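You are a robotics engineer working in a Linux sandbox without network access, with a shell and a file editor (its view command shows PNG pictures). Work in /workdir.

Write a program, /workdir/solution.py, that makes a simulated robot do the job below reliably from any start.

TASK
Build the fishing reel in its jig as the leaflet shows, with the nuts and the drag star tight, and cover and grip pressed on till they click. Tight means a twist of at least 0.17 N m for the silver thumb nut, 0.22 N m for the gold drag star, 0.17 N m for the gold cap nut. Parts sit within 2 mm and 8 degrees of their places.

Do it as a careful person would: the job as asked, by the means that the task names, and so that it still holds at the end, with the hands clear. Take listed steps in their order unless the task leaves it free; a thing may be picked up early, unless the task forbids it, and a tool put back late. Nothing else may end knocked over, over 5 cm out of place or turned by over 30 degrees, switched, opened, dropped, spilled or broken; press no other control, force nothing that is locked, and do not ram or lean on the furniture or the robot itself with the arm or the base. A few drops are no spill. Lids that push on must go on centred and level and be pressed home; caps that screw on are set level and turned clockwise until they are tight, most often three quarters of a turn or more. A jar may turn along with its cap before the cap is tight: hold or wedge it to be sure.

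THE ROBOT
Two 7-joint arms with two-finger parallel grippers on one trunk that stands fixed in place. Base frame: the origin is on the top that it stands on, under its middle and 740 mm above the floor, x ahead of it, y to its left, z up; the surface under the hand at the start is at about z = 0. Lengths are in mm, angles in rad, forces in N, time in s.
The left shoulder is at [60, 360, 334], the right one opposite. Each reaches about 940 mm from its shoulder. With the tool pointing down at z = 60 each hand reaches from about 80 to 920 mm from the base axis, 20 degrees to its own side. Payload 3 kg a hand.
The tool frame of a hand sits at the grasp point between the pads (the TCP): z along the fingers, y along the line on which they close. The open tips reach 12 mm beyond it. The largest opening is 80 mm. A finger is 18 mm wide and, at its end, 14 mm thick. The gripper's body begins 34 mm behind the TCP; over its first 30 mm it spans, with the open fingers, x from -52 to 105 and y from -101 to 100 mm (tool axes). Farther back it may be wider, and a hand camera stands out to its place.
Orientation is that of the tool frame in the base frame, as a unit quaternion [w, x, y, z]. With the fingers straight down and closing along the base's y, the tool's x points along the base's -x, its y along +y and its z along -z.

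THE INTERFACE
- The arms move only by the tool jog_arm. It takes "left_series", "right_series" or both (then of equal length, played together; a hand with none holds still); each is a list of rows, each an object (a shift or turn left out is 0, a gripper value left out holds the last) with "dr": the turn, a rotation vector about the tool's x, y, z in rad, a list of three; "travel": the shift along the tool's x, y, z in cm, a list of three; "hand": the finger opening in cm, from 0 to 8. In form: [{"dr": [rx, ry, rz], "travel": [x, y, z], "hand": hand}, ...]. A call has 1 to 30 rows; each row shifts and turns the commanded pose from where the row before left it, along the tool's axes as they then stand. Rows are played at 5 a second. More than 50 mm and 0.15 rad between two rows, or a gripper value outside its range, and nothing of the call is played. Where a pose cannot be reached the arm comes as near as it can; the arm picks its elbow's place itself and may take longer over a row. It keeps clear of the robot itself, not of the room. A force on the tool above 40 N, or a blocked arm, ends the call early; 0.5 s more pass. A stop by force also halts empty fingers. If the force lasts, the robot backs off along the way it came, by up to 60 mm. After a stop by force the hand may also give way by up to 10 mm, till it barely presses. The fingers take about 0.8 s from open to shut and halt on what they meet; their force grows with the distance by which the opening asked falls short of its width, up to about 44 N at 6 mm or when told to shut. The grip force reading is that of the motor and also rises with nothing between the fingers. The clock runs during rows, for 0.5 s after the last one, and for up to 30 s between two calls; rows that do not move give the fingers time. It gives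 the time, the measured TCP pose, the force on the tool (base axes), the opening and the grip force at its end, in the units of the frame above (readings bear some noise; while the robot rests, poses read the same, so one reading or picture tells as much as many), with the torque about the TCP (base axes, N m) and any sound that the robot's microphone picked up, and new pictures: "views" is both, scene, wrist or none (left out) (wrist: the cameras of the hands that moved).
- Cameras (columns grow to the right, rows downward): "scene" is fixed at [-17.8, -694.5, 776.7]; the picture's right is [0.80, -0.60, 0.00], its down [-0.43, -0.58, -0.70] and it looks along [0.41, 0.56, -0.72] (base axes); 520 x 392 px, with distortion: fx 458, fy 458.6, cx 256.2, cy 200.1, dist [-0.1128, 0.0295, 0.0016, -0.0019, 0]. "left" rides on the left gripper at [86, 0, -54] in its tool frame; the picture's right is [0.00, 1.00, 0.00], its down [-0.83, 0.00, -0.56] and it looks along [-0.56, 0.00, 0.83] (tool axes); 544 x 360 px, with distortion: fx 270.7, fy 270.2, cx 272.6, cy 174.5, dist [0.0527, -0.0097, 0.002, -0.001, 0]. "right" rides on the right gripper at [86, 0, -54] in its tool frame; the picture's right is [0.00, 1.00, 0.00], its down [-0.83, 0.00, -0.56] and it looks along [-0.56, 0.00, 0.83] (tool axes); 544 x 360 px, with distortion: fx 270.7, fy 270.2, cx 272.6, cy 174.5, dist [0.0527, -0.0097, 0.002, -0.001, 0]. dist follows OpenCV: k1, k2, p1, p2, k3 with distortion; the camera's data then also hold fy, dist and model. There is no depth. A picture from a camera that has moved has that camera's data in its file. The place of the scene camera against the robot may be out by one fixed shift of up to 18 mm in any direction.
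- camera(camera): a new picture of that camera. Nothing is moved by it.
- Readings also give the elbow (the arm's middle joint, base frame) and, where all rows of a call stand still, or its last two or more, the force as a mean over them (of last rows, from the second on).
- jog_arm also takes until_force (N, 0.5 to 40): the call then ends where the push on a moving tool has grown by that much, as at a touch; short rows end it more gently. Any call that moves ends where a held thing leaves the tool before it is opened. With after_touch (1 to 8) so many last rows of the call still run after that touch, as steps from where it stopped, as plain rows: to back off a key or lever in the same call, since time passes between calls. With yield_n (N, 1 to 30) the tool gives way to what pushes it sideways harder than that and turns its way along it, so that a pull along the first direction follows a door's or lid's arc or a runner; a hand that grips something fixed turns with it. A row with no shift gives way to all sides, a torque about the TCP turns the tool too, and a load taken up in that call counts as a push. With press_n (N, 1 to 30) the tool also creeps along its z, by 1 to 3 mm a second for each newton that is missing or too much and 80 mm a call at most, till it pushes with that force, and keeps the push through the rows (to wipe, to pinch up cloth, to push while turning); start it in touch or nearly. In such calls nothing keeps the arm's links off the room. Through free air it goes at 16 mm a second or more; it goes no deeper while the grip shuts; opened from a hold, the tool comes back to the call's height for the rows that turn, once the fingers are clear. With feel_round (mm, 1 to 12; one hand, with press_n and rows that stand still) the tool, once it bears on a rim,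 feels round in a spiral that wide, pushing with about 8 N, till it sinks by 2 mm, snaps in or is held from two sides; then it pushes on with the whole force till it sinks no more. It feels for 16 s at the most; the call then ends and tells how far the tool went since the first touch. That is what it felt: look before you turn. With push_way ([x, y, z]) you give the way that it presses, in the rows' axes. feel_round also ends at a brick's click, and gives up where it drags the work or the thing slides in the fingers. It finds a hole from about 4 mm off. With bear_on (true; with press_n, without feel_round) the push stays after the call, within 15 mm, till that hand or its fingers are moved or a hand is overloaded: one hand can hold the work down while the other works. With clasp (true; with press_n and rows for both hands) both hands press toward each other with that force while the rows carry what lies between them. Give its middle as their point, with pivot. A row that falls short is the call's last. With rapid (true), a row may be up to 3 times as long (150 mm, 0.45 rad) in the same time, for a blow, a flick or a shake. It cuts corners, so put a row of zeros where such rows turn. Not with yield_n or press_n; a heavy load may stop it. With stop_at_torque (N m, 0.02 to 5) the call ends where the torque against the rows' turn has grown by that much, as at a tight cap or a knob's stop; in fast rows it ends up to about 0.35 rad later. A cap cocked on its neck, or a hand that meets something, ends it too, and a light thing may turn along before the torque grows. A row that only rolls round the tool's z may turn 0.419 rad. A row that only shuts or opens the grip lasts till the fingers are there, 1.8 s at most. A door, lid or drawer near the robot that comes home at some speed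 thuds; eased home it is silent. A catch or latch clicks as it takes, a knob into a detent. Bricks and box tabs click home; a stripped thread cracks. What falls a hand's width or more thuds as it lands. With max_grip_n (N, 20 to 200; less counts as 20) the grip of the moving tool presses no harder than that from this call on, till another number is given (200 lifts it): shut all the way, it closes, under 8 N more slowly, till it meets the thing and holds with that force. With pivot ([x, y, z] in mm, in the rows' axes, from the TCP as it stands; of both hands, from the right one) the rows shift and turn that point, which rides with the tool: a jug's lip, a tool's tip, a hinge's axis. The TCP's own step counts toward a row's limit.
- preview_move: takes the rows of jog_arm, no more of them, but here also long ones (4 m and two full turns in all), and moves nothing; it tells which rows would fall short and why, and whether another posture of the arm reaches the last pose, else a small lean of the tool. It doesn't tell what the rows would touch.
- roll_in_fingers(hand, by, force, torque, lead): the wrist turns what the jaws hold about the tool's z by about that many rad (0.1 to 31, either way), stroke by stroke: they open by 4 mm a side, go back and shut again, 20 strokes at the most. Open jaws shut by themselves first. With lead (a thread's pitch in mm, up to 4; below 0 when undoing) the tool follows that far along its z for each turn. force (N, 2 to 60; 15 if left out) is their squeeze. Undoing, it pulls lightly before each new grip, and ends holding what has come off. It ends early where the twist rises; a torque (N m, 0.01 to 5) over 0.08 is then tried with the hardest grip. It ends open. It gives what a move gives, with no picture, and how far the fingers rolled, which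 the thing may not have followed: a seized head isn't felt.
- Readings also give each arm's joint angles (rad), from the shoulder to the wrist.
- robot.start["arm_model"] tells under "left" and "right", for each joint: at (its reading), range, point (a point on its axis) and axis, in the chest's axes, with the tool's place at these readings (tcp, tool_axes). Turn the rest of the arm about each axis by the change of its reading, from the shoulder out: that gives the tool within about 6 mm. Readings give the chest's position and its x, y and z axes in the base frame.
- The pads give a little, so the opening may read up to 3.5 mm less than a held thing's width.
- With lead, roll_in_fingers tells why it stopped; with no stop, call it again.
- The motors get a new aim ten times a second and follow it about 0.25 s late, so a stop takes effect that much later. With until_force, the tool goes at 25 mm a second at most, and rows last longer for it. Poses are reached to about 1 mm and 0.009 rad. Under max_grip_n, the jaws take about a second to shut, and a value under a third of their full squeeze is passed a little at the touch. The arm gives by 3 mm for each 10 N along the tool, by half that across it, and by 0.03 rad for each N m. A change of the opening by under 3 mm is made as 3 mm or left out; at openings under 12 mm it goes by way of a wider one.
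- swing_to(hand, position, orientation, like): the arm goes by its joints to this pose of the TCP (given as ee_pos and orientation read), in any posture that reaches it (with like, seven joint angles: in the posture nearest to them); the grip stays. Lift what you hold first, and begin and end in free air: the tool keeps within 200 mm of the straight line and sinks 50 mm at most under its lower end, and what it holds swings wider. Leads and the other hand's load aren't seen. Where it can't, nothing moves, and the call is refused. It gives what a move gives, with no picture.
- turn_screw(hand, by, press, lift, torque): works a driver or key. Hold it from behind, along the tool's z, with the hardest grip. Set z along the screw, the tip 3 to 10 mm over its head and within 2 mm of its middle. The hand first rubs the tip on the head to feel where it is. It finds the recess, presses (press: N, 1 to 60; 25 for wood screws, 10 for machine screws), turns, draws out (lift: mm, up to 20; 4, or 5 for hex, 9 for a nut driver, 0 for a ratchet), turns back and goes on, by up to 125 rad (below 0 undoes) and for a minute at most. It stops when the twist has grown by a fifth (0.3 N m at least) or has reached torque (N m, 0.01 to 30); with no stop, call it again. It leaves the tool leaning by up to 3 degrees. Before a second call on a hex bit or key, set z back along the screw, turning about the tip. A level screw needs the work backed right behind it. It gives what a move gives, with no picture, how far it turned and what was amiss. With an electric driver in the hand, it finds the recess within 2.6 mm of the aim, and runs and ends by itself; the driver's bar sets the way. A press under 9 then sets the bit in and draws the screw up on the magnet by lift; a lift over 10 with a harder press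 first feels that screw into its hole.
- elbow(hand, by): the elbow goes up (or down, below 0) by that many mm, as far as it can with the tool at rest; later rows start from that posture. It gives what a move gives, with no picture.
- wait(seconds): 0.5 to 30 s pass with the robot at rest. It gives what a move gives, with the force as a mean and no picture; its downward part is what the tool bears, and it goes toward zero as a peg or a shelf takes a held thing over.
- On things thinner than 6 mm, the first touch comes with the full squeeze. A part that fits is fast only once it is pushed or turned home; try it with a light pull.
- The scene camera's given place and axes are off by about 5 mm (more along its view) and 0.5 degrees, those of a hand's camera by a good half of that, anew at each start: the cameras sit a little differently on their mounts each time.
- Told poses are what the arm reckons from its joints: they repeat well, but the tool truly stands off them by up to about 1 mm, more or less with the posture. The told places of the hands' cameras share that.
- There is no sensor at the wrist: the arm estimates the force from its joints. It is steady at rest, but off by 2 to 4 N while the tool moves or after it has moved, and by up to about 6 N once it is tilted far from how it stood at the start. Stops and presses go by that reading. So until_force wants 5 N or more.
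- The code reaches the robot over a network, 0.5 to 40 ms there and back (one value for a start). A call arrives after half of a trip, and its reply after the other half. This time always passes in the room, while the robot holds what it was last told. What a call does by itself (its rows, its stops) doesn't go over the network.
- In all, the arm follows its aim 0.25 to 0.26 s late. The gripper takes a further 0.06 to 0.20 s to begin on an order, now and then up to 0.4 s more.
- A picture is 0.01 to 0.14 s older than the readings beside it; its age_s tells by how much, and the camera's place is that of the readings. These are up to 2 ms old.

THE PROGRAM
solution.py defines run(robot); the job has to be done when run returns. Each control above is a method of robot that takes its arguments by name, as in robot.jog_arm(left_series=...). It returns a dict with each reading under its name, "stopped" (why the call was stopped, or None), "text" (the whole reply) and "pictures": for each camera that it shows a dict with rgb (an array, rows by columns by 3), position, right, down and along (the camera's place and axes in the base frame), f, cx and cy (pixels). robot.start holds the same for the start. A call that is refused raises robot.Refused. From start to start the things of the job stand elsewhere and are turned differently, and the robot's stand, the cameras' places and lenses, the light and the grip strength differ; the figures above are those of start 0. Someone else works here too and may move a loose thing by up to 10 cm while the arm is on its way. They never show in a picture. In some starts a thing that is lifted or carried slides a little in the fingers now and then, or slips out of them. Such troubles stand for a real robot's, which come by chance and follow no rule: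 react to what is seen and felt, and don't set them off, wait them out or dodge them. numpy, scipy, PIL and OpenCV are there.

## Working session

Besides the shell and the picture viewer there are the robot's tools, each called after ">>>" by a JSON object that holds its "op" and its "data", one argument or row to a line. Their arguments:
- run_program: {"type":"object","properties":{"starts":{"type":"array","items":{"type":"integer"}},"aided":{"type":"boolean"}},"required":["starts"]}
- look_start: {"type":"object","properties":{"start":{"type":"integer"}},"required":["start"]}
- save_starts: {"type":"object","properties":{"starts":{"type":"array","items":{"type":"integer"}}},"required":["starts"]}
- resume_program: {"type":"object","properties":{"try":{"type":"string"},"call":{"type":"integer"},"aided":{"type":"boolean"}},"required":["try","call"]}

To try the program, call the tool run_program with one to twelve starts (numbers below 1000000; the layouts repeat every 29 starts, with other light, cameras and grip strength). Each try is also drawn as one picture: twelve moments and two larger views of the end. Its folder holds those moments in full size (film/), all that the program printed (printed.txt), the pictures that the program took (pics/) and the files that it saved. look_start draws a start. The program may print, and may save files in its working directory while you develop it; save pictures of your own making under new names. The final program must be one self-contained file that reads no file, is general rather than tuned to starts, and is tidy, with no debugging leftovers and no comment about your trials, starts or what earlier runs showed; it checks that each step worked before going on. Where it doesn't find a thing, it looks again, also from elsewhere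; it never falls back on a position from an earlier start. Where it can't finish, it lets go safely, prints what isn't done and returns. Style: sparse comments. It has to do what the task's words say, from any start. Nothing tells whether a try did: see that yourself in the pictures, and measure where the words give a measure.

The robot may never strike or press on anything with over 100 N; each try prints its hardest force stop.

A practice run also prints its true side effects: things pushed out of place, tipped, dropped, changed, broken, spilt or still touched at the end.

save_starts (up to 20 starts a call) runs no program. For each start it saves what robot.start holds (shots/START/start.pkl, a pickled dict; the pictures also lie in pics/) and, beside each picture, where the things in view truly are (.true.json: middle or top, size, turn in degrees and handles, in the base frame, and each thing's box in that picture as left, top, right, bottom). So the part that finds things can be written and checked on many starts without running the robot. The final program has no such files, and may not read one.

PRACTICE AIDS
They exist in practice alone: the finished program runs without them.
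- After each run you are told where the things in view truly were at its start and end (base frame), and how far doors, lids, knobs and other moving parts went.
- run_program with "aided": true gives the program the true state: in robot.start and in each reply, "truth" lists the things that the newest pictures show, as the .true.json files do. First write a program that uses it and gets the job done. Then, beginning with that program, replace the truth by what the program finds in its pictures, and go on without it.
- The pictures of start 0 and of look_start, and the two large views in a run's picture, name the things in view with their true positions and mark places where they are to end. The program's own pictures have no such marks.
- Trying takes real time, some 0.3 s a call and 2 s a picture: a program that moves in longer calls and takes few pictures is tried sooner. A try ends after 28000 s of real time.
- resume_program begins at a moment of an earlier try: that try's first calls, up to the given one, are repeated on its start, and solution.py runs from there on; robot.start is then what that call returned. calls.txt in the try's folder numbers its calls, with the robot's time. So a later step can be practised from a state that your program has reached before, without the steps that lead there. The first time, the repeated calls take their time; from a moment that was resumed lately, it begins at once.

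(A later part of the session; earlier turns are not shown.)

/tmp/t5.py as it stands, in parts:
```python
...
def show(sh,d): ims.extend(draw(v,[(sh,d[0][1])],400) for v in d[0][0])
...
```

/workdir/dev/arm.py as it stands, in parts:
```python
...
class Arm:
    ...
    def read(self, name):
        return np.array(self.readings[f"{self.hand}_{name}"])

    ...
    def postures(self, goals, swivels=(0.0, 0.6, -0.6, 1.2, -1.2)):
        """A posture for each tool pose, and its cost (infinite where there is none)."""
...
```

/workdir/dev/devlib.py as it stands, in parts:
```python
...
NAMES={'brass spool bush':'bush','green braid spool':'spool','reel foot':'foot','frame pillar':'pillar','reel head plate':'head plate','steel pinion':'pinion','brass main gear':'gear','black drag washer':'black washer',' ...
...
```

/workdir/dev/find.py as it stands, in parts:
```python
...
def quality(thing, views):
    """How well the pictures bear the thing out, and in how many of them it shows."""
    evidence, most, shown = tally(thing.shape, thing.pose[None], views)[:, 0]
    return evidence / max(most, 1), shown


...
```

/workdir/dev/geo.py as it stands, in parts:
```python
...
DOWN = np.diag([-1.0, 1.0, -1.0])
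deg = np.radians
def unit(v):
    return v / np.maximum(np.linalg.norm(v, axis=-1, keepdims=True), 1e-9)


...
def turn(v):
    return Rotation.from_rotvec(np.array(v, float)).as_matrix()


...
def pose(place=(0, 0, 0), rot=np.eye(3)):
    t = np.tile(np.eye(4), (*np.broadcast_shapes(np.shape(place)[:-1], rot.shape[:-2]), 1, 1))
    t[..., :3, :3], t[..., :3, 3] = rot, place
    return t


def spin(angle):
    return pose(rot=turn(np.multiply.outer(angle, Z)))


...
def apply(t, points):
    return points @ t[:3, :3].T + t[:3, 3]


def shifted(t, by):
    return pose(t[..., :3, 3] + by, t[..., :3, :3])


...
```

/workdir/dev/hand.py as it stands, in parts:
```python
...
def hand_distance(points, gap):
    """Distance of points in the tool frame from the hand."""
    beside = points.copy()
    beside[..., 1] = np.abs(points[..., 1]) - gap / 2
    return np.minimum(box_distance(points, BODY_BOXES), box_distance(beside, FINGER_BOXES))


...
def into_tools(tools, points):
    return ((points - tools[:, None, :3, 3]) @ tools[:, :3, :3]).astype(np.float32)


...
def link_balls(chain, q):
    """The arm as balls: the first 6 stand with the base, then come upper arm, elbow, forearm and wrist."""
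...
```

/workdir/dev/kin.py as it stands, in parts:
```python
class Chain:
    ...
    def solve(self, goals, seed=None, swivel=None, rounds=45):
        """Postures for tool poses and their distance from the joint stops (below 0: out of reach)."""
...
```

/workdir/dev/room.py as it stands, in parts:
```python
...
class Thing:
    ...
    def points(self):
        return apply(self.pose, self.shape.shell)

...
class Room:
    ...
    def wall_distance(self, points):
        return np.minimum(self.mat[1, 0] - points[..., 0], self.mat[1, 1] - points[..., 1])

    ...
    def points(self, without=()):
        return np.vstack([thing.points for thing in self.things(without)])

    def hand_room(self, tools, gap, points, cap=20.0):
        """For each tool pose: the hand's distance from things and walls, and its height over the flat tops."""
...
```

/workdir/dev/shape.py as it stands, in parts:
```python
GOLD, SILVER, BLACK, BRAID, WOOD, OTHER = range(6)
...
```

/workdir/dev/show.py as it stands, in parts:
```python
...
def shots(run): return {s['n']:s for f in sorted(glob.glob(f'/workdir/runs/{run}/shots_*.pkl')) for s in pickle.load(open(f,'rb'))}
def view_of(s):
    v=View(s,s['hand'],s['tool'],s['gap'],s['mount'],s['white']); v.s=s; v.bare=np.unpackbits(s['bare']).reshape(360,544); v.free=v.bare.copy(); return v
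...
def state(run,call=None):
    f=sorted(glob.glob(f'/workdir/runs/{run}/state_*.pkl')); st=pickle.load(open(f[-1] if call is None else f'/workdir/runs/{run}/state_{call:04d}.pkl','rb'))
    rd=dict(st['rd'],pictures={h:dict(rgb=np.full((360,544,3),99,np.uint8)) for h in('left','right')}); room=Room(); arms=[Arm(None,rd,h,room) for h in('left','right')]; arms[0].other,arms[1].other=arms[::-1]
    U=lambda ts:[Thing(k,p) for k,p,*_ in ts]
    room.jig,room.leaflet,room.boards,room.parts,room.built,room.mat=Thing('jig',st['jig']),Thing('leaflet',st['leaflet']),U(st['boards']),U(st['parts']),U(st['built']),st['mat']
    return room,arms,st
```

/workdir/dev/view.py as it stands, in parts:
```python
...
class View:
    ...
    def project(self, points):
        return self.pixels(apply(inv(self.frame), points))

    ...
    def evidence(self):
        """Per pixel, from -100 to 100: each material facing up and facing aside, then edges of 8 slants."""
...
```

```bash
cd /workdir/runs; sed -n '1046,1060p' 027_start14/trace.txt | cut -c1-330; grep -n "^135[5-7] \|^ *135[5-7]" 027_start14/calls.txt | cut -c1-400;  echo; sed -n '132,162p' 027_start9/trace.txt | sed 's/F (.*//; s/{.position.: //' | cut -c1-250
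```

```text
1347 1846.0 left swing_to {'position': '(87.34 -176.73 128.58)', 'like': '(0.29 0.70 0.95 2.36 -1.40 0.05 -2.83)'} -> (87.10 -176.50 128.90) q (0.30 0.70 0.94 2.36 -1.40 0.04 -2.82) F (-1.60 0.50 -0.20) gap 20.0  
1348 1848.1 left swing_to {'position': '(491.40 -39.46 219.62)', 'like': '(0.19 0.24 0.63 2.19 -0.93 0.70 -1.89)'} -> (491.40 -39.20 220.10) q (0.18 0.24 0.64 2.19 -0.93 0.70 -1.89) F (1.60 -2.20 -1.20) gap 20.0  
1349 1850.3 left swing_to {'position': '(544.38 231.46 475.95)', 'like': '(0.10 -0.23 0.32 2.01 -0.47 1.36 -0.94)'} -> (544.30 231.80 476.40) q (0.10 -0.23 0.31 2.01 -0.46 1.36 -0.94) F (1.00 -0.50 0.00) gap 20.0  
1350 1852.4 left swing_to {'position': '(320.00 360.00 660.00)', 'like': '(-0.00 -0.70 0.00 1.83 0.00 2.01 -0.00)'} -> (320.10 360.00 660.50) q (-0.00 -0.70 0.00 1.83 0.00 2.01 -0.00) F (-0.50 -0.50 0.10) gap 20.0  
1351 1854.5 right swing_to {'position': '(368.79 -266.99 249.31)', 'like': '(-0.22 0.10 0.78 2.30 -0.42 1.80 0.28)'} -> (368.50 -267.30 249.00) q (-0.09 0.09 0.64 2.30 -0.41 1.80 0.27) F (0.60 -2.10 3.00) gap 48.1  
1352 1856.6 right swing_to {'position': '(129.83 -180.12 122.08)', 'like': '(-0.44 0.90 1.55 2.78 -0.83 1.59 0.56)'} -> (130.10 -179.70 122.50) q (-0.44 0.86 1.56 2.78 -0.81 1.56 0.54) F (-1.20 -1.40 0.60) gap 48.1  
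1353 1857.7 right swing_to {'position': '(129.83 -180.12 72.08)', 'like': '(-0.27 0.87 1.32 2.75 -0.93 1.46 0.58)'} -> (130.10 -180.40 71.50) q (-0.26 0.82 1.31 2.76 -0.91 1.42 0.55) F (-1.10 -2.00 2.80) gap 48.1  
  refused right swing_to (54.83 -230.12 62.08) like (-0.27 1.11 1.26 2.90 -1.08 1.51 0.87) from (-0.26 0.82 1.31 2.76 -0.91 1.42 0.55) swing_to was refused: it found no way there; nothing moved
1355 1860.1 right jog_arm {'right_series': 5} -> (55.00 -230.70 62.00) q (0.02 0.38 1.30 2.98 -0.52 0.98 0.42) F (-0.20 -0.30 1.90) gap 48.1  
1357 1861.1 right jog_arm {'right_series': 2, 'until_force': '12'} -> (54.70 -230.30 54.30) q (0.11 0.40 1.19 2.97 -0.56 0.96 0.44) F (-0.60 -0.70 3.10) gap 48.1  
1358 1862.6 left wait {'seconds': '1.00'} -> (319.90 360.00 659.80) q (-0.00 -0.70 0.00 1.83 0.00 2.01 -0.00) F (-0.20 -1.00 0.20) gap 20.0  
1359 1864.1 right wait {'seconds': '1.00'} -> (54.70 -230.30 54.30) q (0.11 0.40 1.20 2.97 -0.56 0.95 0.44) F (-0.80 -0.80 3.00) gap 48.1  
1360 1866.2 right swing_to {'position': '(372.41 -200.16 262.21)', 'like': '(0.05 -0.15 0.60 2.40 -0.28 1.48 0.22)'} -> (372.50 -200.50 263.10) q (0.07 -0.15 0.59 2.40 -0.28 1.48 0.22) F (-1.10 -1.00 1.20) gap 48.1  
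1361 1868.0 right swing_to {'position': '(320.00 -360.00 660.00)', 'like': '(-0.00 -0.70 0.00 1.83 0.00 2.01 -0.00)'} -> (319.90 -360.20 659.80) q (-0.00 -0.70 -0.00 1.83 0.01 2.01 -0.00) F (0.10 -1.40 1.30) gap 48.1  
1362 1870.1 left swing_to {'position': '(479.11 36.66 379.12)', 'like': '(0.30 -0.12 0.42 2.10 -0.23 1.11 -0.16)'} -> (478.60 36.80 379.00) q (0.28 -0.13 0.44 2.10 -0.23 1.11 -0.15) F (2.40 -0.60 -0.90) gap 20.0  
1355:1355 1860.1 s jog_arm
1356:1356 1860.1 s camera
1357:1357 1861.1 s jog_arm

195 350.2 right swing_to '(495.35 216.70 391.47)', 'like': '(0.62 0.51 0.44 1.27 -0.27 1.29 -0.47)'} -> (494.90 217.00 391.80) q (0.62 0.52 0.45 1.27 -0.27 1.30 -0.46) 
196 352.7 right swing_to '(521.10 -118.24 578.55)', 'like': '(0.31 -0.09 0.22 1.55 -0.13 1.65 -0.23)'} -> (521.40 -117.20 578.60) q (0.30 -0.09 0.23 1.54 -0.13 1.66 -0.23) 
197 355.1 right swing_to '(320.00 -360.00 660.00)', 'like': '(0.00 -0.70 0.00 1.83 0.00 2.01 0.00)'} -> (320.10 -360.10 660.00) q (0.01 -0.70 -0.00 1.83 0.00 2.01 0.00) 
  refused left swing_to (451.49 405.54 700.66) like (-0.59 -0.81 0.57 2.15 -0.85 1.19 0.40) from (-0.00 -0.70 0.00 1.83 0.00 2.01 -0.00) swing_to was refused: it found no way there; nothing moved
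198 358.3 left jog_arm {'left_series': 13} -> (451.40 404.90 699.90) q (-0.32 -0.70 0.45 2.13 -1.02 1.35 0.50) 
199 360.3 left swing_to '(587.99 379.79 439.34)', 'like': '(-1.18 -0.91 1.14 2.46 -1.71 0.38 0.81)'} -> (588.10 379.90 438.40) q (-1.15 -0.86 1.13 2.47 -1.74 0.43 0.81) 
200 362.3 left swing_to '(236.71 508.74 124.49)', 'like': '(-1.78 -1.02 1.71 2.78 -2.56 -0.44 1.21)'} -> (236.60 509.10 124.70) q (-1.77 -1.04 1.69 2.78 -2.52 -0.45 1.15) 
201 363.3 left swing_to '(236.71 508.74 74.49)', 'like': '(-1.89 -1.05 1.89 2.76 -2.38 -0.35 1.14)'} -> (236.90 509.10 74.20) q (-1.89 -1.08 1.88 2.76 -2.33 -0.37 1.09) 
203 364.8 left swing_to '(186.71 583.74 64.49)', 'like': '(-2.29 -0.81 1.90 2.85 -2.42 0.04 0.86)'} -> (187.30 583.50 65.20) q (-2.29 -0.78 1.86 2.87 -2.35 0.06 0.74) 
205 366.9 left jog_arm {'left_series': 2, 'until_force': '12'} -> (186.40 584.40 31.60) q (-2.48 -0.77 2.07 2.83 -2.31 0.17 0.76) 
206 368.2 left jog_arm {'left_series': 4, 'until_force': '8'} -> (186.10 584.10 20.00) q (-2.54 -0.78 2.14 2.81 -2.30 0.20 0.77) 
207 369.9 left jog_arm {'left_series': 1, 'max_grip_n': '20'} -> (186.20 584.10 19.80) q (-2.54 -0.78 2.14 2.81 -2.30 0.20 0.77) 
209 371.3 left jog_arm {'left_series': 4} -> (186.10 584.00 65.00) q (-2.29 -0.78 1.86 2.88 -2.33 0.07 0.72) 
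  refused left swing_to (362.72 573.56 142.60) like (-1.77 -0.53 1.38 2.85 -1.46 0.26 0.59) from (-2.29 -0.78 1.86 2.88 -2.33 0.07 0.72) swing_to was refused: it found no way there; nothing moved
210 374.3 left jog_arm {'left_series': 10} -> (362.70 573.60 142.70) q (-1.94 -1.21 1.55 2.68 -1.85 -0.41 1.26) 
  refused left swing_to (398.28 535.96 164.68) like (-1.25 -0.29 0.91 2.82 -0.58 0.45 0.46) from (-1.94 -1.21 1.55 2.68 -1.85 -0.41 1.26) swing_to was refused: it found no way there; nothing moved
211 376.6 left jog_arm {'left_series': 12} -> (446.00 553.50 223.00) q (-1.96 -1.12 1.39 2.43 -2.09 -0.57 2.09) 
212 378.1 left wait {'seconds': '1.00'} -> (446.10 553.40 222.80) q (-1.96 -1.12 1.39 2.43 -2.09 -0.57 2.08) 
  refused left swing_to (554.42 522.52 449.58) like (-1.37 -0.80 0.90 2.52 -1.22 0.04 1.53) from (-1.96 -1.12 1.39 2.43 -2.09 -0.57 2.08) swing_to was refused: it found no way there; nothing moved
213 381.3 left jog_arm {'left_series': 12} -> (554.30 521.80 450.20) q (-1.36 -0.79 0.90 2.52 -1.25 0.04 1.56) 
214 383.3 left swing_to '(468.66 557.36 344.63)', 'like': '(-0.78 -0.48 0.41 2.61 -0.34 0.65 0.98)'} -> (468.30 557.10 344.40) q (-0.76 -0.48 0.39 2.62 -0.36 0.65 1.00) 
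215 385.2 left swing_to '(350.79 348.62 184.62)', 'like': '(-0.19 -0.16 -0.08 2.71 0.54 1.25 0.43)'} -> (350.20 348.90 184.30) q (-0.19 -0.16 -0.08 2.71 0.55 1.25 0.43) 
216 386.6 left swing_to '(350.79 348.62 54.62)', 'like': '(-0.18 0.26 -0.04 2.66 0.71 0.95 0.19)'} -> (350.60 348.20 54.00) q (-0.16 0.26 -0.05 2.66 0.72 0.95 0.18) 
218 388.0 left jog_arm {'left_series': 2, 'until_force': '12'} -> (350.70 348.30 39.80) q (-0.17 0.31 -0.04 2.65 0.74 0.92 0.16) 
219 389.9 left jog_arm {'left_series': 6, 'until_force': '6'} -> (350.40 348.50 29.90) q (-0.17 0.34 -0.04 2.63 0.75 0.91 0.14) 
220 391.3 left jog_arm {'left_series': 1, 'max_grip_n': '20'} -> (350.40 348.50 29.80) q (-0.17 0.34 -0.04 2.63 0.75 0.91 0.14) 
221 392.8 left jog_arm {'left_series': 3, 'until_force': '15'} -> (351.00 348.70 54.20) q (-0.16 0.26 -0.05 2.66 0.71 0.95 0.19) 
222 394.3 right wait {'seconds': '1.00'} -> (320.10 -359.70 660.00) q (0.01 -0.70 -0.00 1.83 0.00 2.01 0.00) 
223 396.0 left swing_to '(350.80 348.31 183.99)', 'like': '(-0.17 -0.16 -0.10 2.71 0.54 1.25 0.43)'} -> (350.90 348.20 184.50) q (-0.18 -0.16 -0.09 2.71 0.54 1.25 0.44) 
224 400.9 left swing_to '(394.27 424.24 123.02)', 'like': '(-0.27 -0.05 0.00 2.74 0.36 0.73 -2.67)'} -> (394.60 424.40 123.20) q (-0.17 -0.05 -0.10 2.74 0.35 0.73 -2.66) 
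226 405.5 left swing_to '(369.69 364.87 143.86)', 'like': '(-0.01 -0.16 -0.00 2.78 -0.01 0.86 -0.01)'} -> (369.90 364.90 143.70) q (-0.02 -0.16 0.01 2.78 -0.00 0.86 -0.01) 
```

```bash
cd /workdir/runs; sed -n '/STEP 6/,/STEP 7/p' 027_start14/log.txt | grep "screw\|stroke\|TROUBLE\|last\|check" | sed 's/  */ /g' | cut -c1-150 | awk 'NR<6 || (NR>17 && NR<50)'; echo; sed -n '/STEP 15/,/STEP 16/p' 027_start9/log.txt | grep "screw\|stroke\|TROUBLE\|last\|check" | sed 's/  */ /g' | cut -c1-150 | head -32
```

```text
[524] screw (0.00 88.00) 6.40 (1.11 0.32 0.06 2.24 -0.04 0.58 -0.89)
[529] stroke 0.00 88.33 False 0.25 24.10 17.60 (1.70 -0.50 2.40) -0.05 6.20 (((270.00 142.00 115.00) 157.00 0))
[534] stroke 0.00 88.22 False 0.49 24.20 17.20 (2.20 0.60 2.90) -0.28 6.30 (((270.00 142.00 114.00) 68.00 0))
[539] stroke 0.00 88.22 False 0.74 24.20 17.20 (1.00 1.10 -0.40) -0.09 6.00 (((270.00 142.00 114.00) -21.00 0))
[543] stroke 0.00 88.11 False 0.98 24.20 17.40 (-2.00 1.00 1.60) -0.07 5.50 
[595] stroke 0.00 88.22 False 4.17 23.60 17.10 (2.40 -0.20 1.60) -0.20 6.10 
[599] stroke 0.00 88.33 False 4.41 23.80 16.60 (-1.40 -2.10 1.00) -0.21 5.50 
[603] stroke 0.00 88.22 False 4.66 23.60 18.60 (1.20 0.60 0.60) -0.22 5.80 
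[607] stroke 0.00 88.58 False 4.90 23.60 17.00 (2.50 0.50 0.00) -0.13 6.00 
[611] stroke 0.00 88.22 False 5.15 23.60 17.30 (0.20 1.20 0.10) -0.10 5.90 
[615] stroke 0.00 88.44 False 5.39 23.80 19.10 (-1.40 -0.60 3.20) -0.20 5.90 
[619] stroke 0.00 36.55 False 5.50 23.80 16.90 (-1.10 0.00 1.40) -0.21 6.30 
[624] stroke 0.00 72.26 False 5.70 23.60 28.60 (2.40 0.50 1.20) -0.14 6.00 (((270.00 142.00 109.00) -3.00 0))
[629] stroke 0.00 72.26 False 5.90 23.50 29.00 (1.80 0.80 0.60) -0.23 6.30 (((270.00 142.00 109.00) -75.00 0))
[634] stroke 0.00 33.31 True 5.99 23.50 28.50 (0.40 0.40 2.20) -0.22 6.70 (((270.00 142.00 109.00) -107.00 0))
[639] stroke 0.00 15.94 True 6.03 24.00 29.20 (-0.60 1.20 1.80) -0.21 0.70 (((270.00 142.00 109.00) -116.00 0))
[644] stroke 0.00 15.36 True 6.08 24.00 28.90 (-1.30 0.70 1.40) -0.41 0.50 (((270.00 142.00 109.00) -128.00 0))
[649] stroke 0.00 71.90 False 6.28 24.10 29.00 (2.40 0.20 1.80) -0.05 0.50 (((271.00 142.00 109.00) -131.00 0))
[654] stroke 0.00 16.99 True 6.32 24.00 29.30 (-0.50 1.30 2.20) -0.33 0.20 (((270.00 142.00 109.00) -131.00 0))
[659] stroke 0.00 71.75 False 6.52 24.20 29.30 (1.20 1.70 2.80) -0.11 0.20 (((271.00 142.00 109.00) -132.00 0))
[664] stroke 0.00 71.49 False 6.72 24.10 29.20 (0.20 -3.20 1.30) -0.06 0.40 (((271.00 142.00 109.00) -133.00 0))
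[669] stroke 0.00 18.78 True 6.77 24.00 28.40 (0.40 -1.20 -0.60) 0.07 1.60 (((271.00 142.00 109.00) -133.00 0))
[674] stroke 0.00 71.49 False 6.97 24.10 28.70 (2.50 0.30 0.50) -0.01 0.50 (((271.00 142.00 109.00) -133.00 0))
[679] stroke 0.00 71.60 False 7.17 24.20 29.20 (2.40 -2.70 0.90) -0.13 0.50 (((271.00 142.00 109.00) -133.00 0))
[684] stroke 0.00 14.06 True 7.21 23.90 28.90 (0.60 -0.90 0.80) -0.23 1.10 (((270.00 142.00 109.00) -132.00 0))
[689] stroke 0.00 15.61 True 7.25 23.90 29.00 (-0.90 1.60 0.80) -0.17 0.20 (((270.00 142.00 109.00) -133.00 0))
[694] stroke 0.00 71.34 False 7.45 24.10 28.50 (0.10 -0.60 0.30) 0.16 -0.10 (((271.00 142.00 109.00) -134.00 0))
[699] stroke 0.00 26.02 True 7.52 24.10 28.80 (0.20 1.00 1.60) -0.38 0.40 (((271.00 142.00 109.00) -134.00 0))
[704] stroke 0.00 71.23 False 7.72 24.10 29.00 (3.40 2.10 2.40) -0.02 -0.20 (((270.00 142.00 109.00) -134.00 0))
[709] stroke 0.00 71.39 False 7.92 24.10 29.00 (4.10 -0.10 0.90) 0.05 0.50 (((270.00 142.00 109.00) -134.00 0))
[714] stroke 0.00 70.98 False 8.12 24.10 28.80 (0.70 0.60 1.30) 0.09 1.30 (((270.00 142.00 109.00) -135.00 0))
[719] stroke 0.00 20.82 True 8.17 24.00 28.80 (-0.30 1.10 0.00) -0.17 2.20 (((270.00 142.00 109.00) -134.00 0))
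[724] stroke 0.00 72.11 False 8.37 24.10 29.00 (2.90 -2.10 2.20) -0.05 0.20 (((270.00 142.00 109.00) -135.00 0))
[729] stroke 0.00 71.75 False 8.57 24.10 28.90 (3.50 -2.60 1.10) 0.08 1.30 (((270.00 142.00 109.00) -136.00 0))
[729] TROUBLE the nut does not get tight
[739] check (0.34 3.18 5.77 7.79) (0.82 0.46 0.28 0.26) 0 (0.79 0.20 0.34) true <-0.2 0.0 -0.0 y-136.0 t0>
[747] screw (0.00 88.00) 0.70 (1.12 0.33 0.06 2.25 -0.04 0.56 -0.88)

[1083] screw (-72.00 144.00) 7.50 (1.12 0.05 0.01 2.52 -0.00 0.58 -0.74)
[1088] stroke -72.00 216.19 False 0.60 51.00 20.50 (-2.50 3.10 1.20) -0.09 6.40 (((257.00 52.00 150.00) 179.00 0))
[1092] stroke -71.81 216.00 False 1.20 50.70 21.20 (-0.70 0.70 0.90) -0.09 5.50 
[1097] stroke -71.81 216.11 False 1.80 50.70 21.00 (-3.70 4.10 1.10) -0.09 5.10 
[1101] stroke -71.71 215.89 False 2.40 50.70 20.40 (-1.00 2.30 -2.40) 0.03 3.70 
[1106] stroke -71.81 216.00 False 3.00 50.70 21.00 (-1.30 4.50 2.90) -0.05 4.10 
[1110] stroke -71.81 216.11 False 3.60 50.70 21.10 (-2.40 1.80 1.00) -0.06 3.00 
[1115] stroke -71.71 215.75 False 4.20 51.00 17.30 (-2.70 0.40 1.40) -0.02 1.90 
[1119] stroke -71.96 216.11 False 4.80 50.70 20.80 (-2.10 -0.10 2.50) -0.02 1.40 
[1124] stroke -71.85 141.97 False 5.19 50.70 20.30 (-0.60 0.70 0.10) -0.06 1.60 
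[1129] stroke -73.88 72.12 False 5.40 50.70 24.30 (0.80 0.20 -1.90) -0.15 0.30 ()
[1135] stroke -73.76 72.00 False 5.60 50.70 24.10 (0.00 3.60 1.90) -0.03 0.80 ()
[1140] stroke -73.76 72.16 False 5.80 50.70 24.10 (0.20 1.60 -1.60) -0.06 -0.70 ()
[1145] stroke -73.60 72.16 False 6.00 50.70 24.50 (-0.90 -1.80 2.60) -0.01 -0.90 ()
[1150] stroke -73.44 19.29 True 6.05 50.70 24.20 (-0.60 0.00 1.00) -0.16 -1.70 ()
[1155] stroke -54.15 41.87 True 6.17 34.60 22.30 (-7.30 1.40 -0.60) -0.37 0.10 ()
[1158] TROUBLE the star is not held as it should be
[1167] check (0.26 4.14 6.12 7.67) (0.66 0.45 0.34 0.29) 0 (-0.19 -0.34 0.26) true -
[1174] screw (-96.00 120.00) 0.60 (0.96 0.07 0.15 2.52 -0.03 0.55 -0.35)
[1179] stroke -72.00 44.24 True 0.12 34.60 24.60 (-2.20 2.00 -1.20) -0.09 0.70 ()
[1182] TROUBLE the star is not held as it should be
[1191] check (0.06 4.32 5.78 7.50) (0.56 0.49 0.41 0.32) 0 (-0.29 -0.41 0.06) true -
[1198] screw (-96.00 120.00) 0.20 (0.96 0.07 0.16 2.52 -0.03 0.55 -0.35)
[1203] stroke -72.00 3.76 True 0.01 50.70 24.80 (-3.30 1.50 -0.90) -0.24 0.00 ()
[1208] stroke -68.24 6.76 True 0.03 50.40 22.90 (1.30 -1.20 -0.10) -0.17 -0.20 ()
[1213] stroke -61.48 31.29 True 0.12 34.60 25.70 (-2.90 1.70 0.10) -0.14 -0.20 ()
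[1216] TROUBLE the star is not held as it should be
[1225] check (0.32 3.79 6.08 7.66) (0.69 0.47 0.32 0.33) 0 (-0.28 0.03 0.32) true -
[1232] screw (-104.00 112.00) 0.00 (0.96 0.07 0.16 2.52 -0.02 0.55 -0.30)
[1237] stroke -72.00 48.08 True 0.13 34.60 25.90 (-3.50 2.60 -1.90) -0.07 0.00 ()
[1240] TROUBLE the star is not held as it should be
[1249] check (0.38 4.14 5.90 7.65) (0.66 0.47 0.37 0.29) 0 (-0.26 -0.57 0.38) true -
```

```bash
cd /workdir; cat > /tmp/t50.py <<'E'
import sys; sys.argv=['x']
exec(open('/workdir/dev/show.py').read())
np.set_printoptions(precision=2)
import collections
def filled(thing,view):
    cells=view.cells(view.project(apply(thing.pose,thing.shape.skin))); free=view.free[cells]
    return (view.evidence[cells][:,2*OTHER+1]*1.0*free).sum()/100/max(free.sum(),1), free.mean()
R=collections.defaultdict(list); rng=np.random.default_rng(0)
for k in (0,5,8,9,11,14):
    S=shots(f'027_start{k}')
    for n,s in S.items():
        for t,th in s['notes']:
            if t not in('pick','moved','inspect'): continue
            kind,p=th[0]; T=Thing(kind,p); v=view_of(s)
            tr=[x for x in s['truth'] or [] if NAMES.get(x['name'])==kind]
            ok=any(np.linalg.norm(x['centre']-T.middle)<5 for x in tr)
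            f,sh=filled(T,v)
            if sh<0.5: continue
            R[kind,t=='inspect',ok or not tr].append((f,quality(T,[v])[0]))
            if t=='moved' or (ok and f<0): print(k,n,t,kind,ok,round(f,2),round(quality(T,[v])[0],2))
            for _ in range(2):
                U=Thing(kind,shifted(p,np.r_[unit(rng.normal(size=2))*(15+2*T.shape.radius),0])); f,sh=filled(U,v)
                if sh>0.7: R[kind,t=='inspect','off'].append((f,quality(U,[v])[0]))
for key in sorted(R,key=str):
    a=np.array(R[key]); 
    if key[2]==True: print(key[:2],len(a),'filled min',a[:,0].min().round(2),'med',np.median(a[:,0]).round(2),'q min',a[:,1].min().round(2),'| off',np.percentile(np.array(R[key[0],key[1],'off'] or [[9,9]])[:,0],[50,75]))
E
python3 /tmp/t50.py; grep -h "stroke" runs/027_start{0,9,14}/log.txt | awk '{print $1,$3,$4,$5,$6,$8}' | awk '$6>22 && $5>5.5 && $5<6.3' | tr '\n' ';' | cut -c1-2500
```

```text
0 87 pick pillar True -0.48 0.39
0 88 pick pillar True -0.65 0.36
0 95 inspect pillar True -0.3 0.37
0 97 pick pillar True -0.32 0.47
0 180 moved pinion True 0.32 0.04
0 184 moved pinion True 0.37 0.08
0 188 moved pinion True 0.31 0.05
0 192 moved pinion True 0.3 0.01
0 196 moved pinion True 0.29 0.04
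0 200 moved pinion True 0.29 0.01
0 204 moved pinion True 0.26 0.02
0 215 inspect gear True -0.39 0.51
5 74 inspect pillar True -0.52 0.37
5 82 inspect pillar True -0.7 0.46
5 93 inspect pillar True -0.34 0.49
9 134 inspect pinion True -0.05 0.45
9 137 pick pinion True -0.01 0.32
11 73 inspect pillar True -0.48 0.24
11 74 inspect pillar True -0.27 0.3
11 76 pick pillar True -0.01 0.45
11 83 inspect pillar True -0.17 0.4
11 85 pick pillar True -0.43 0.51
14 119 inspect pillar True -0.56 0.29
14 122 pick pillar True -0.08 0.39
14 129 inspect pillar True -0.43 0.3
14 132 pick pillar True -0.08 0.43
14 172 moved nut False -1.0 -0.67
14 206 pick gear True -0.05 0.36
14 218 pick gear True -0.2 0.36
14 226 pick gear True -0.27 0.33
14 246 pick gear True -0.04 0.39
14 250 pick gear True -0.23 0.34
14 254 pick gear True -0.11 0.38
14 274 pick gear True -0.25 0.32
('black washer', False) 6 filled min 0.81 med 0.83 q min 0.73 | off [-1.   -0.97]
('black washer', True) 6 filled min 0.74 med 0.83 q min 0.52 | off [0.02 1.  ]
('bush', False) 46 filled min 0.51 med 0.85 q min 0.21 | off [-1.   -0.92]
('bush', True) 64 filled min 0.58 med 0.85 q min 0.38 | off [-1.   -0.93]
('cover', False) 2 filled min 0.85 med 0.9 q min 0.74 | off [-1. -1.]
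('cover', True) 2 filled min 0.85 med 0.86 q min 0.78 | off [-1.   -0.99]
('foot', False) 16 filled min 0.57 med 0.81 q min 0.44 | off [0.18 0.26]
('foot', True) 33 filled min 0.38 med 0.86 q min 0.56 | off [-0.53  0.44]
('gear', False) 40 filled min -0.27 med 0.89 q min 0.32 | off [-0.55  0.65]
('gear', True) 42 filled min -0.39 med 0.82 q min 0.43 | off [-0.48  0.47]
('head plate', False) 6 filled min 0.88 med 0.94 q min 0.59 | off [-0.72 -0.72]
('head plate', True) 7 filled min 0.79 med 0.91 q min 0.11 | off [-0.89 -0.78]
('nut', False) 18 filled min 0.34 med 0.68 q min 0.59 | off [-1.   -0.98]
('nut', True) 23 filled min 0.22 med 0.75 q min 0.45 | off [-1.   -0.98]
('pillar', False) 22 filled min -0.65 med 0.13 q min 0.36 | off [-0.94 -0.39]
('pillar', True) 22 filled min -0.7 med 0.1 q min 0.24 | off [-0.53  1.  ]
('pinion', False) 13 filled min -0.01 med 0.31 q min 0.01 | off [-1. -1.]
('pinion', True) 20 filled min -0.05 med 0.43 q min 0.38 | off [-1. -1.]
('sleeve', False) 2 filled min 0.5 med 0.54 q min 0.66 | off [-0.99 -0.96]
('sleeve', True) 2 filled min 0.54 med 0.6 q min 0.75 | off [-1.   -0.99]
('spool', False) 12 filled min 0.9 med 0.96 q min 0.66 | off [-0.85 -0.54]
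('spool', True) 15 filled min 0.82 med 0.94 q min 0.7 | off [-0.65 -0.41]
('star', False) 2 filled min 0.97 med 0.97 q min 0.73 | off [-1.   -0.64]
('star', True) 2 filled min 0.64 med 0.81 q min 0.7 | off [-0.85 -0.8 ]
('steel washer', False) 4 filled min 0.94 med 0.96 q min 0.72 | off [-1. -1.]
('steel washer', True) 4 filled min 0.84 med 0.95 q min 0.67 | off [-0.99 -0.69]
[536] 0.00 71.96 False 5.69 44.60;[541] 0.00 72.22 False 5.90 43.90;[546] 0.00 65.40 True 6.08 43.60;[551] 0.00 1.66 True 6.08 43.60;[556] 0.00 3.31 True 6.09 43.70;[561] 0.00 4.65 True 6.10 44.00;[747] 0.00 31.55 True 5.58 44.10;[752] 0.00 71.83 False 5.78 43.70;[757] 0.00 71.83 False 5.98 43.90;[762] 0.00 6.32 True 6.00 43.90;[767] 0.00 12.71 True 6.03 43.60;[772] 0.00 4.36 True 6.05 43.90;[777] 0.00 14.71 True 6.09 44.30;[782] 0.00 19.78 True 6.14 43.60;[787] 0.00 0.99 True 6.14 44.40;[792] 0.00 2.81 True 6.15 44.00;[797] 0.00 1.94 True 6.16 43.90;[502] 0.00 71.77 False 5.69 42.60;[507] 0.00 72.17 False 5.89 43.20;[512] 0.00 46.70 True 6.02 43.30;[517] 0.00 3.88 True 6.03 42.80;[522] 0.00 9.09 True 6.06 43.00;[527] 0.00 11.06 True 6.09 43.00;[697] 0.00 72.07 False 5.67 42.90;[702] 0.00 72.07 False 5.87 43.30;[707] 0.00 61.41 True 6.04 42.80;[712] 0.00 1.83 True 6.05 43.00;[717] 0.00 20.51 True 6.10 43.40;[722] 0.00 2.30 True 6.11 43.10;[727] 0.00 4.62 True 6.12 43.00;[732] 0.00 9.11 True 6.15 43.20;[1135] -73.76 72.00 False 5.60 24.10;[1140] -73.76 72.16 False 5.80 24.10;[1145] -73.60 72.16 False 6.00 24.50;[1150] -73.44 19.29 True 6.05 24.20;[1155] -54.15 41.87 True 6.17 22.30;[624] 0.00 72.26 False 5.70 28.60;[629] 0.00 72.26 False 5.90 29.00;[634] 0.00 33.31 True 5.99 28.50;[639] 0.00 15.94 True 6.03 29.20;[644] 0.00 15.36 True 6.08 28.90;[649] 0.00 71.90 False 6.28 29.00;[974] 0.00 72.13 False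 5.70 28.60;[979] 0.00 72.13 False 5.90 28.90;[984] 0.00 52.73 True 6.04 29.20;[989] 0.00 71.55 False 6.24 29.00;[994] 0.00 13.78 True 6.28 28.80;
```

```bash
cd /workdir; cat /tmp/t47.py | head -60; cat dev/fake.py; python3 - <<'E'
import sys; sys.argv=['x']
exec(open('/workdir/dev/show.py').read())
np.set_printoptions(precision=2)
room,arms,st=state('027_start14'); print(arms[0].chain.low,arms[0].chain.high)
part=[p for p in room.parts if p.kind=='gear'][0]
for arm in arms:
  for lean in (0,15,30,45,-15,-30):
    tools=shifted(spin(deg(np.arange(0,360,30)))@pose(rot=turn(Y*deg(lean))@DOWN),part.middle+Z*10)
    q,c=arm.postures(tools); r=room.hand_room(tools,48,room.points([part]))[0]
    print(arm.hand,lean,c.round(1),r.round(0))
E
```

```text
# dry run of the flow with a kinematic stand-in, from a recorded state
import os; os.makedirs('/tmp/dry',exist_ok=True); os.chdir('/tmp/dry'); open('log.txt','w')
exec(open('/workdir/solution.py').read())
class Fake:
    class Refused(Exception): pass
    def __init__(s,rd):
        s.r=dict(rd,stopped=None); s.r.pop('heard',None); s.ch={h:Chain(rd['arm_model'][h],np.array(rd['chest position']),rd['chest axes']) for h in('left','right')}; s.w=25; s.n=0
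    def set(s,h,q,T=None):
        T=s.ch[h].forward(q)[0][0] if T is None else T
        s.r.update({h+'_joint angles':list(q),h+'_ee_pos':list(T[:3,3]),h+'_orientation':Rotation.from_matrix(T[:3,:3]).as_quat(scalar_first=True)}); return dict(s.r)
    def swing_to(s,hand,position,orientation,like): return s.set(hand,np.array(like),pose(position,Rotation.from_quat(orientation,scalar_first=True).as_matrix()))
    def wait(s,seconds): return dict(s.r)
    def jog_arm(s,**kw):
        stop=None
        for h in('left','right'):
            if h+'_series' not in kw: continue
            q=np.array(s.r[h+'_joint angles']); P=pose(kw.get('pivot',(0,0,0))); T=pose(s.r[h+'_ee_pos'],Rotation.from_quat(s.r[h+'_orientation'],scalar_first=True).as_matrix())
            for r in kw[h+'_series']:
                assert np.linalg.norm(r.get('dr',[0,0,0]))<=(0.45 if kw.get('rapid') else 0.15),r
                T=T@P@pose(np.array(r.get('travel',[0,0,0]))*10,turn(r.get('dr',[0,0,0])))@inv(P)
                if 'hand' in r: s.r[h+'_finger_gap']=r['hand']*10 or s.w
                q=s.ch[h].solve(T,q,rounds=6)[0][0]
                if 'stop_at_torque' in kw:
                    s.n+=1
                    if s.n>25: stop='torque'; break
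            s.set(h,q,T)
        return dict(s.r,stopped=stop)
    def camera(s,camera):
        T=pose(s.r[camera+'_ee_pos'],Rotation.from_quat(s.r[camera+'_orientation'],scalar_first=True).as_matrix()); R=T[:3,:3]
        return dict(s.r,pictures={camera:dict(rgb=np.random.default_rng(0).integers(60,90,(360,544,3)).astype(np.uint8),position=apply(T,CAMERA),right=R@Y,down=R@np.cross(CAMERA_AXIS,Y),along=R@CAMERA_AXIS,f=270,cx=272,cy=175)})
for run,call in (('014_start2',401),('026_start2',1649),('026_start2',2138),('026_start2',1577)):
    st=pickle.load(open(f'/workdir/runs/{run}/state_{call:04d}.pkl','rb')); F=Fake(st['rd']); bench=bench_of(F,st); f=Fitting(STEPS[st['step']],bench)
    part=f.part=next(p for p in bench.room.parts if p.kind==f.kind)
    for _ in range(2):
        plan,direct=f.choose(part); F.w=plan.width; arm=plan.arm; part.pose=plan.pick@inv(plan.hold); arm.grip(plan.gap)
        bench.stereo(arm,shifted(plan.pick,Z*HOVER),plan.pick_joints,part.middle,[part]); arm.take(part,plan.hold,plan.width); arm.move(shifted(arm.aim,Z*HOVER))
        if direct: break
        f.set_down(arm)
    f.plan,f.twin=plan,inv(f.seat)@plan.goal
    if f.step.finish=='screw':
        low=arm.lower; arm.lower=lambda h:low(h+6.5*THREADS[f.kind][0])
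    f.mount(); print(f.kind,plan.cost,f.fast,f.locate()[1]); f.regrip(shifted(f.seat,Z*4)); f.recover(); retire(arm)
print(open('log.txt').read()[:9000])
# dev: kinematic stand-in for the robot, for dry runs
import pickle,glob,json
class Fake:
    class Refused(Exception): pass
    def __init__(s,k):
        s.start=pickle.load(open(f'/workdir/shots/{k}/start.pkl','rb')); s.r=dict(s.start); s.n=0
        s.ch={h:Chain(s.start['arm_model'][h],np.array(s.start['chest position']),s.start['chest axes']) for h in('left','right')}
        s.truth=[t for f in glob.glob(f'/workdir/shots/{k}/pics/*.true.json') for t in json.load(open(f))['things']]+[dict(name='reel tail plate',centre=[285,0,60])]
        s.r['stopped']=None
    def set(s,h,q):
        T=s.ch[h].forward(q)[0][0]; s.n+=1
        s.r.update({h+'_joint angles':list(q),h+'_ee_pos':list(T[:3,3]),h+'_orientation':Rotation.from_matrix(T[:3,:3]).as_quat(scalar_first=True)}); return dict(s.r)
    def swing_to(s,hand,position,orientation,like): return s.set(hand,np.array(like))
    def jog_arm(s,**kw):
        for h in('left','right'):
            q=np.array(s.r[h+'_joint angles']); T=s.ch[h].forward(q)[0][0]
            for r in kw.get(h+'_series',[]):
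                T=T@pose(np.array(r.get('travel',[0,0,0]))*10,turn(r.get('dr',[0,0,0])))
                if 'hand' in r: s.r[h+'_finger_gap']=r['hand']*10
                q=s.ch[h].solve(T,q,rounds=8)[0][0]
            s.set(h,q)
        return dict(s.r)
    def camera(s,camera): return dict(s.r,truth=s.truth)
[-2.86 -1.73 -2.86  0.1  -2.86 -0.58 -3.65] [2.86 1.73 2.86 3.04 2.86 3.12 2.08]
left 0 [inf inf inf inf inf inf inf inf inf inf inf inf] [-12. -12.  -9. -10. -12. -12. -12. -12.  -6.  -9. -12. -12.]
left 15 [inf inf inf inf inf inf inf inf inf inf inf inf] [-11.  -6.   7.   7.  -2. -12. -12. -12. -13. -10. -12. -12.]
left 30 [inf inf inf inf inf inf inf inf inf inf inf inf] [-10.  -6.   7.  19.   5. -12. -11.  -8. -11.  -8. -10. -10.]
left 45 [inf inf inf inf inf inf inf inf inf inf inf inf] [-14.  -7.   5.  19.   2. -12. -20. -19. -20. -20. -21. -20.]
left -15 [inf inf inf inf inf inf inf inf inf inf inf inf] [-12. -12.  -4.  -1. -12. -12. -12.  -6.   5.   7.  -2. -12.]
left -30 [inf inf inf inf inf inf inf inf inf inf inf inf] [-10.  -9. -10.  -9. -11.  -9. -10.  -6.   7.  19.   4. -12.]
right 0 [inf inf inf inf inf inf inf inf inf inf inf inf] [-12. -12.  -9. -10. -12. -12. -12. -12.  -6.  -9. -12. -12.]
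right 15 [inf inf inf inf inf inf inf inf inf inf inf inf] [-11.  -6.   7.   7.  -2. -12. -12. -12. -13. -10. -12. -12.]
right 30 [inf inf inf inf inf inf inf inf inf inf inf inf] [-10.  -6.   7.  19.   5. -12. -11.  -8. -11.  -8. -10. -10.]
right 45 [inf inf 5.6 5.  5.7 inf inf inf inf inf inf inf] [-14.  -7.   5.  19.   2. -12. -20. -19. -20. -20. -21. -20.]
right -15 [inf inf inf inf inf inf inf inf inf inf 6.3 inf] [-12. -12.  -4.  -1. -12. -12. -12.  -6.   5.   7.  -2. -12.]
right -30 [inf inf inf inf inf inf inf inf inf inf inf inf] [-10.  -9. -10.  -9. -11.  -9. -10.  -6.   7.  19.   4. -12.]
```

```bash
cd /workdir; python3 - <<'E'
import sys; sys.argv=['x']
exec(open('/workdir/dev/show.py').read())
np.set_printoptions(precision=2)
room,arms,st=state('027_start14')
part=[p for p in room.parts if p.kind=='gear'][0]
def terms(self,q,beside):
        tools, balls, radii = link_balls(self.chain, q)
        moving, size = balls[:, 6:], radii[6:]
        room = [(np.minimum(self.room.wall_distance(moving), moving[..., 2] - 10) - size).min(1) - 5]
        tall = self.room.points([self.load]); tall = tall[tall[:, 2] > 40]
        room.append((cKDTree(tall).query(moving, distance_upper_bound=150)[0] - size).min(1))
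        own = np.linalg.norm(balls[:, 13:, None] - balls[:, None, :7], axis=3) - radii[13:, None] - radii[:7]
        room.append(own.min((1, 2)) - 40)
        reach = hand_distance(into_tools(tools, balls[:, :15]), self.gap) - radii[:15]
        room.append(np.minimum(reach[:, :11].min(1), reach[:, 11:].min(1) + 12))
        far_tool, far, far_radii = link_balls(self.other.chain, beside)
        far = np.vstack([far[0], apply(far_tool[0], np.array([[0, -65, -70], [0, 65, -70], [85, 0, -65], [0, 0, -20]]))])
        far_radii = np.r_[far_radii, 58, 58, 32, 55]
        room.append((np.linalg.norm(moving[:, :, None] - far, axis=3) - size[:, None] - far_radii).min((1, 2)) - 28)
        room.append((hand_distance(into_tools(tools, far), self.gap) - far_radii).min(1) - 28)
        return np.array(room)[:,0]
for arm in arms:
  for lean,yaw in ((15,90),(30,90),(45,90),(30,60),(30,120),(-30,270),(-15,270)):
    tool=shifted(spin(deg(yaw))@pose(rot=turn(Y*deg(lean))@DOWN),part.middle+Z*10)
    for sw in (0,.6,-.6,1.2):
        q,s=arm.chain.solve(tool,swivel=sw)
        if s[0]>0: print(arm.hand,lean,yaw,sw,q[0],s,terms(arm,q,arm.other.home).round(0))
E
grep -h "preview" /workdir/runs/*/printed.txt | head -5 | cut -c1-400
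```

```text
left 15 90 0 [ 1.49  0.67  0.05  2.16 -0.31  0.06 -2.88] [0.64] [121.  19. 169. 110.  17. -65.]
left 15 90 0.6 [ 0.9   0.81  0.58  2.04 -1.27  0.35 -2.23] [0.91] [123.  56. 185. 109.  17. -65.]
left 15 90 -0.6 [ 1.59  0.66 -0.01  2.17  0.01  0.05 -3.14] [0.51] [123.   5. 168. 110.  17. -65.]
left 15 90 1.2 [ 0.5   1.18  1.05  2.02 -1.67  0.78 -2.18] [0.54] [123.  59. 187. 109.  17. -65.]
left 30 90 0 [ 1.64  0.73 -0.09  2.25 -0.13 -0.36 -2.99] [0.21] [ 78. -15. 156.  96.  79. -36.]
left 30 90 0.6 [ 1.54  0.73  0.07  2.25  0.14 -0.36 -3.28] [0.21] [ 79. -20. 156.  96.  79. -36.]
left 30 90 -0.6 [ 1.82  0.76 -0.35  2.21 -0.58 -0.39 -2.48] [0.18] [ 77. -12. 163.  94.  79. -36.]
left 30 90 1.2 [ 0.45  1.19  1.01  2.08 -2.12  0.64 -1.85] [0.54] [ 92.  33. 180. 116.  75. -36.]
left 45 90 1.2 [ 0.42  1.23  1.    2.12 -2.63  0.64 -1.47] [0.24] [ 67.  26. 175. 120.  89.  -9.]
left 30 60 0 [ 1.05  0.82  0.3   2.07 -1.19 -0.19 -2.81] [0.39] [ 76.  27. 181. 102.  71. -31.]
left 30 60 0.6 [ 1.05  0.81  0.31  2.1  -1.04 -0.2  -2.95] [0.38] [ 78.  16. 177. 102.  71. -31.]
left 30 60 -0.6 [ 2.16  0.77 -0.54  2.05  1.86  0.51  1.14] [0.71] [112. -38. 184.  95.  23. -31.]
left 30 60 1.2 [ 0.4   1.26  0.98  2.03 -1.81  0.41 -2.68] [0.47] [ 76.  38. 185. 112.  71. -31.]
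left 30 120 0 [ 2.19  0.82 -0.64  2.19 -0.56 -0.19 -1.81] [0.39] [ 93. -56. 165. 102.  74. -34.]
left 30 120 0.6 [ 0.97  0.79  0.59  2.05 -1.86  0.55 -1.14] [0.94] [112.  54. 184. 112.  21. -34.]
left 30 120 -0.6 [ 2.17  0.8  -0.5   2.23  0.15 -0.19 -2.46] [0.38] [ 77. -51. 160. 101.  74. -34.]
left 30 120 1.2 [ 0.55  1.14  1.04  2.09 -2.06  0.95 -1.32] [0.58] [112.  38. 178. 116.  38. -34.]
left -30 270 0 [ 1.59  0.72 -0.    2.25  0.02 -0.36 -0.  ] [0.22] [ 81. -21. 156.  96.  79.  -2.]
left -30 270 0.6 [ 1.42  0.75  0.26  2.22  0.49 -0.38 -0.51] [0.19] [ 76. -16. 161.  95.  79.  -2.]
left -30 270 -0.6 [ 1.76  0.75 -0.27  2.23 -0.45 -0.38  0.5 ] [0.2] [ 76. -14. 160.  95.  79.  -2.]
left -30 270 1.2 [ 0.44  1.21  1.02  2.08 -2.12  0.66  1.28] [0.52] [ 91.  32. 179.  93.  76.  -2.]
left -15 270 0 [ 1.58  0.66 -0.    2.17 -0.03  0.05  0.04] [0.63] [123.   8. 168. 110.  17. -20.]
left -15 270 0.6 [ 0.91  0.81  0.58  2.04 -1.27  0.35  0.91] [0.92] [123.  56. 185. 100.  17. -20.]
left -15 270 -0.6 [ 2.21  0.79 -0.53  2.05  1.21  0.31 -0.86] [0.65] [122. -44. 184. 108.  17. -20.]
left -15 270 1.2 [ 0.5   1.18  1.05  2.02 -1.67  0.78  0.97] [0.54] [124.  59. 187.  88.  17. -20.]
right 30 90 0.6 [-0.39  1.18  1.09  3.   -1.54  1.42  0.91] [0.03] [112.  59. -21.  -8. 292. 363.]
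right 30 90 1.2 [ 0.42 -1.13  2.04  3.01  1.53  1.38 -0.86] [0.03] [112.  59. -22.  -8. 292. 363.]
right 45 90 0 [ 1.62  0.28 -0.01  2.96  0.04  0.68 -0.01] [0.07] [ 83.  26.  36.  19. 257. 331.]
right 45 90 0.6 [ 0.44  0.52  0.82  2.92 -0.73  0.86  0.54] [0.12] [ 83.  26.  25.  19. 257. 331.]
right 45 90 -0.6 [ 2.4   0.37 -0.59  2.94  0.5   0.76 -0.33] [0.1] [ 83.  26.  35.  19. 257. 331.]
right 45 90 1.2 [-0.04  0.99  1.04  2.86 -1.15  1.3   0.84] [0.18] [ 83.  26.  27.  19. 257. 331.]
right 30 60 1.2 [ 0.15 -0.99  2.    3.03  1.57  1.35 -0.61] [0.01] [112.  56. -29.  -3. 311. 338.]
right 30 120 0 [-0.11  1.04  1.13  3.02 -1.56  1.39  0.66] [0.02] [112.  55. -27.  -6. 306. 358.]
right 30 120 0.6 [-0.11  1.04  1.13  3.02 -1.56  1.38  0.66] [0.02] [112.  55. -27.  -6. 306. 358.]
right 30 120 -0.6 [-0.12  1.05  1.13  3.02 -1.57  1.39  0.66] [0.02] [112.  55. -27.  -6. 306. 358.]
right 30 120 1.2 [ 0.7  -1.19  2.1   3.02  1.54  1.33 -1.1 ] [0.02] [112.  55. -24.  -6. 312. 358.]
right -30 270 0.6 [-0.39  1.18  1.09  3.   -1.54  1.42 -2.23] [0.03] [112.  59. -21.  26. 292. 347.]
```

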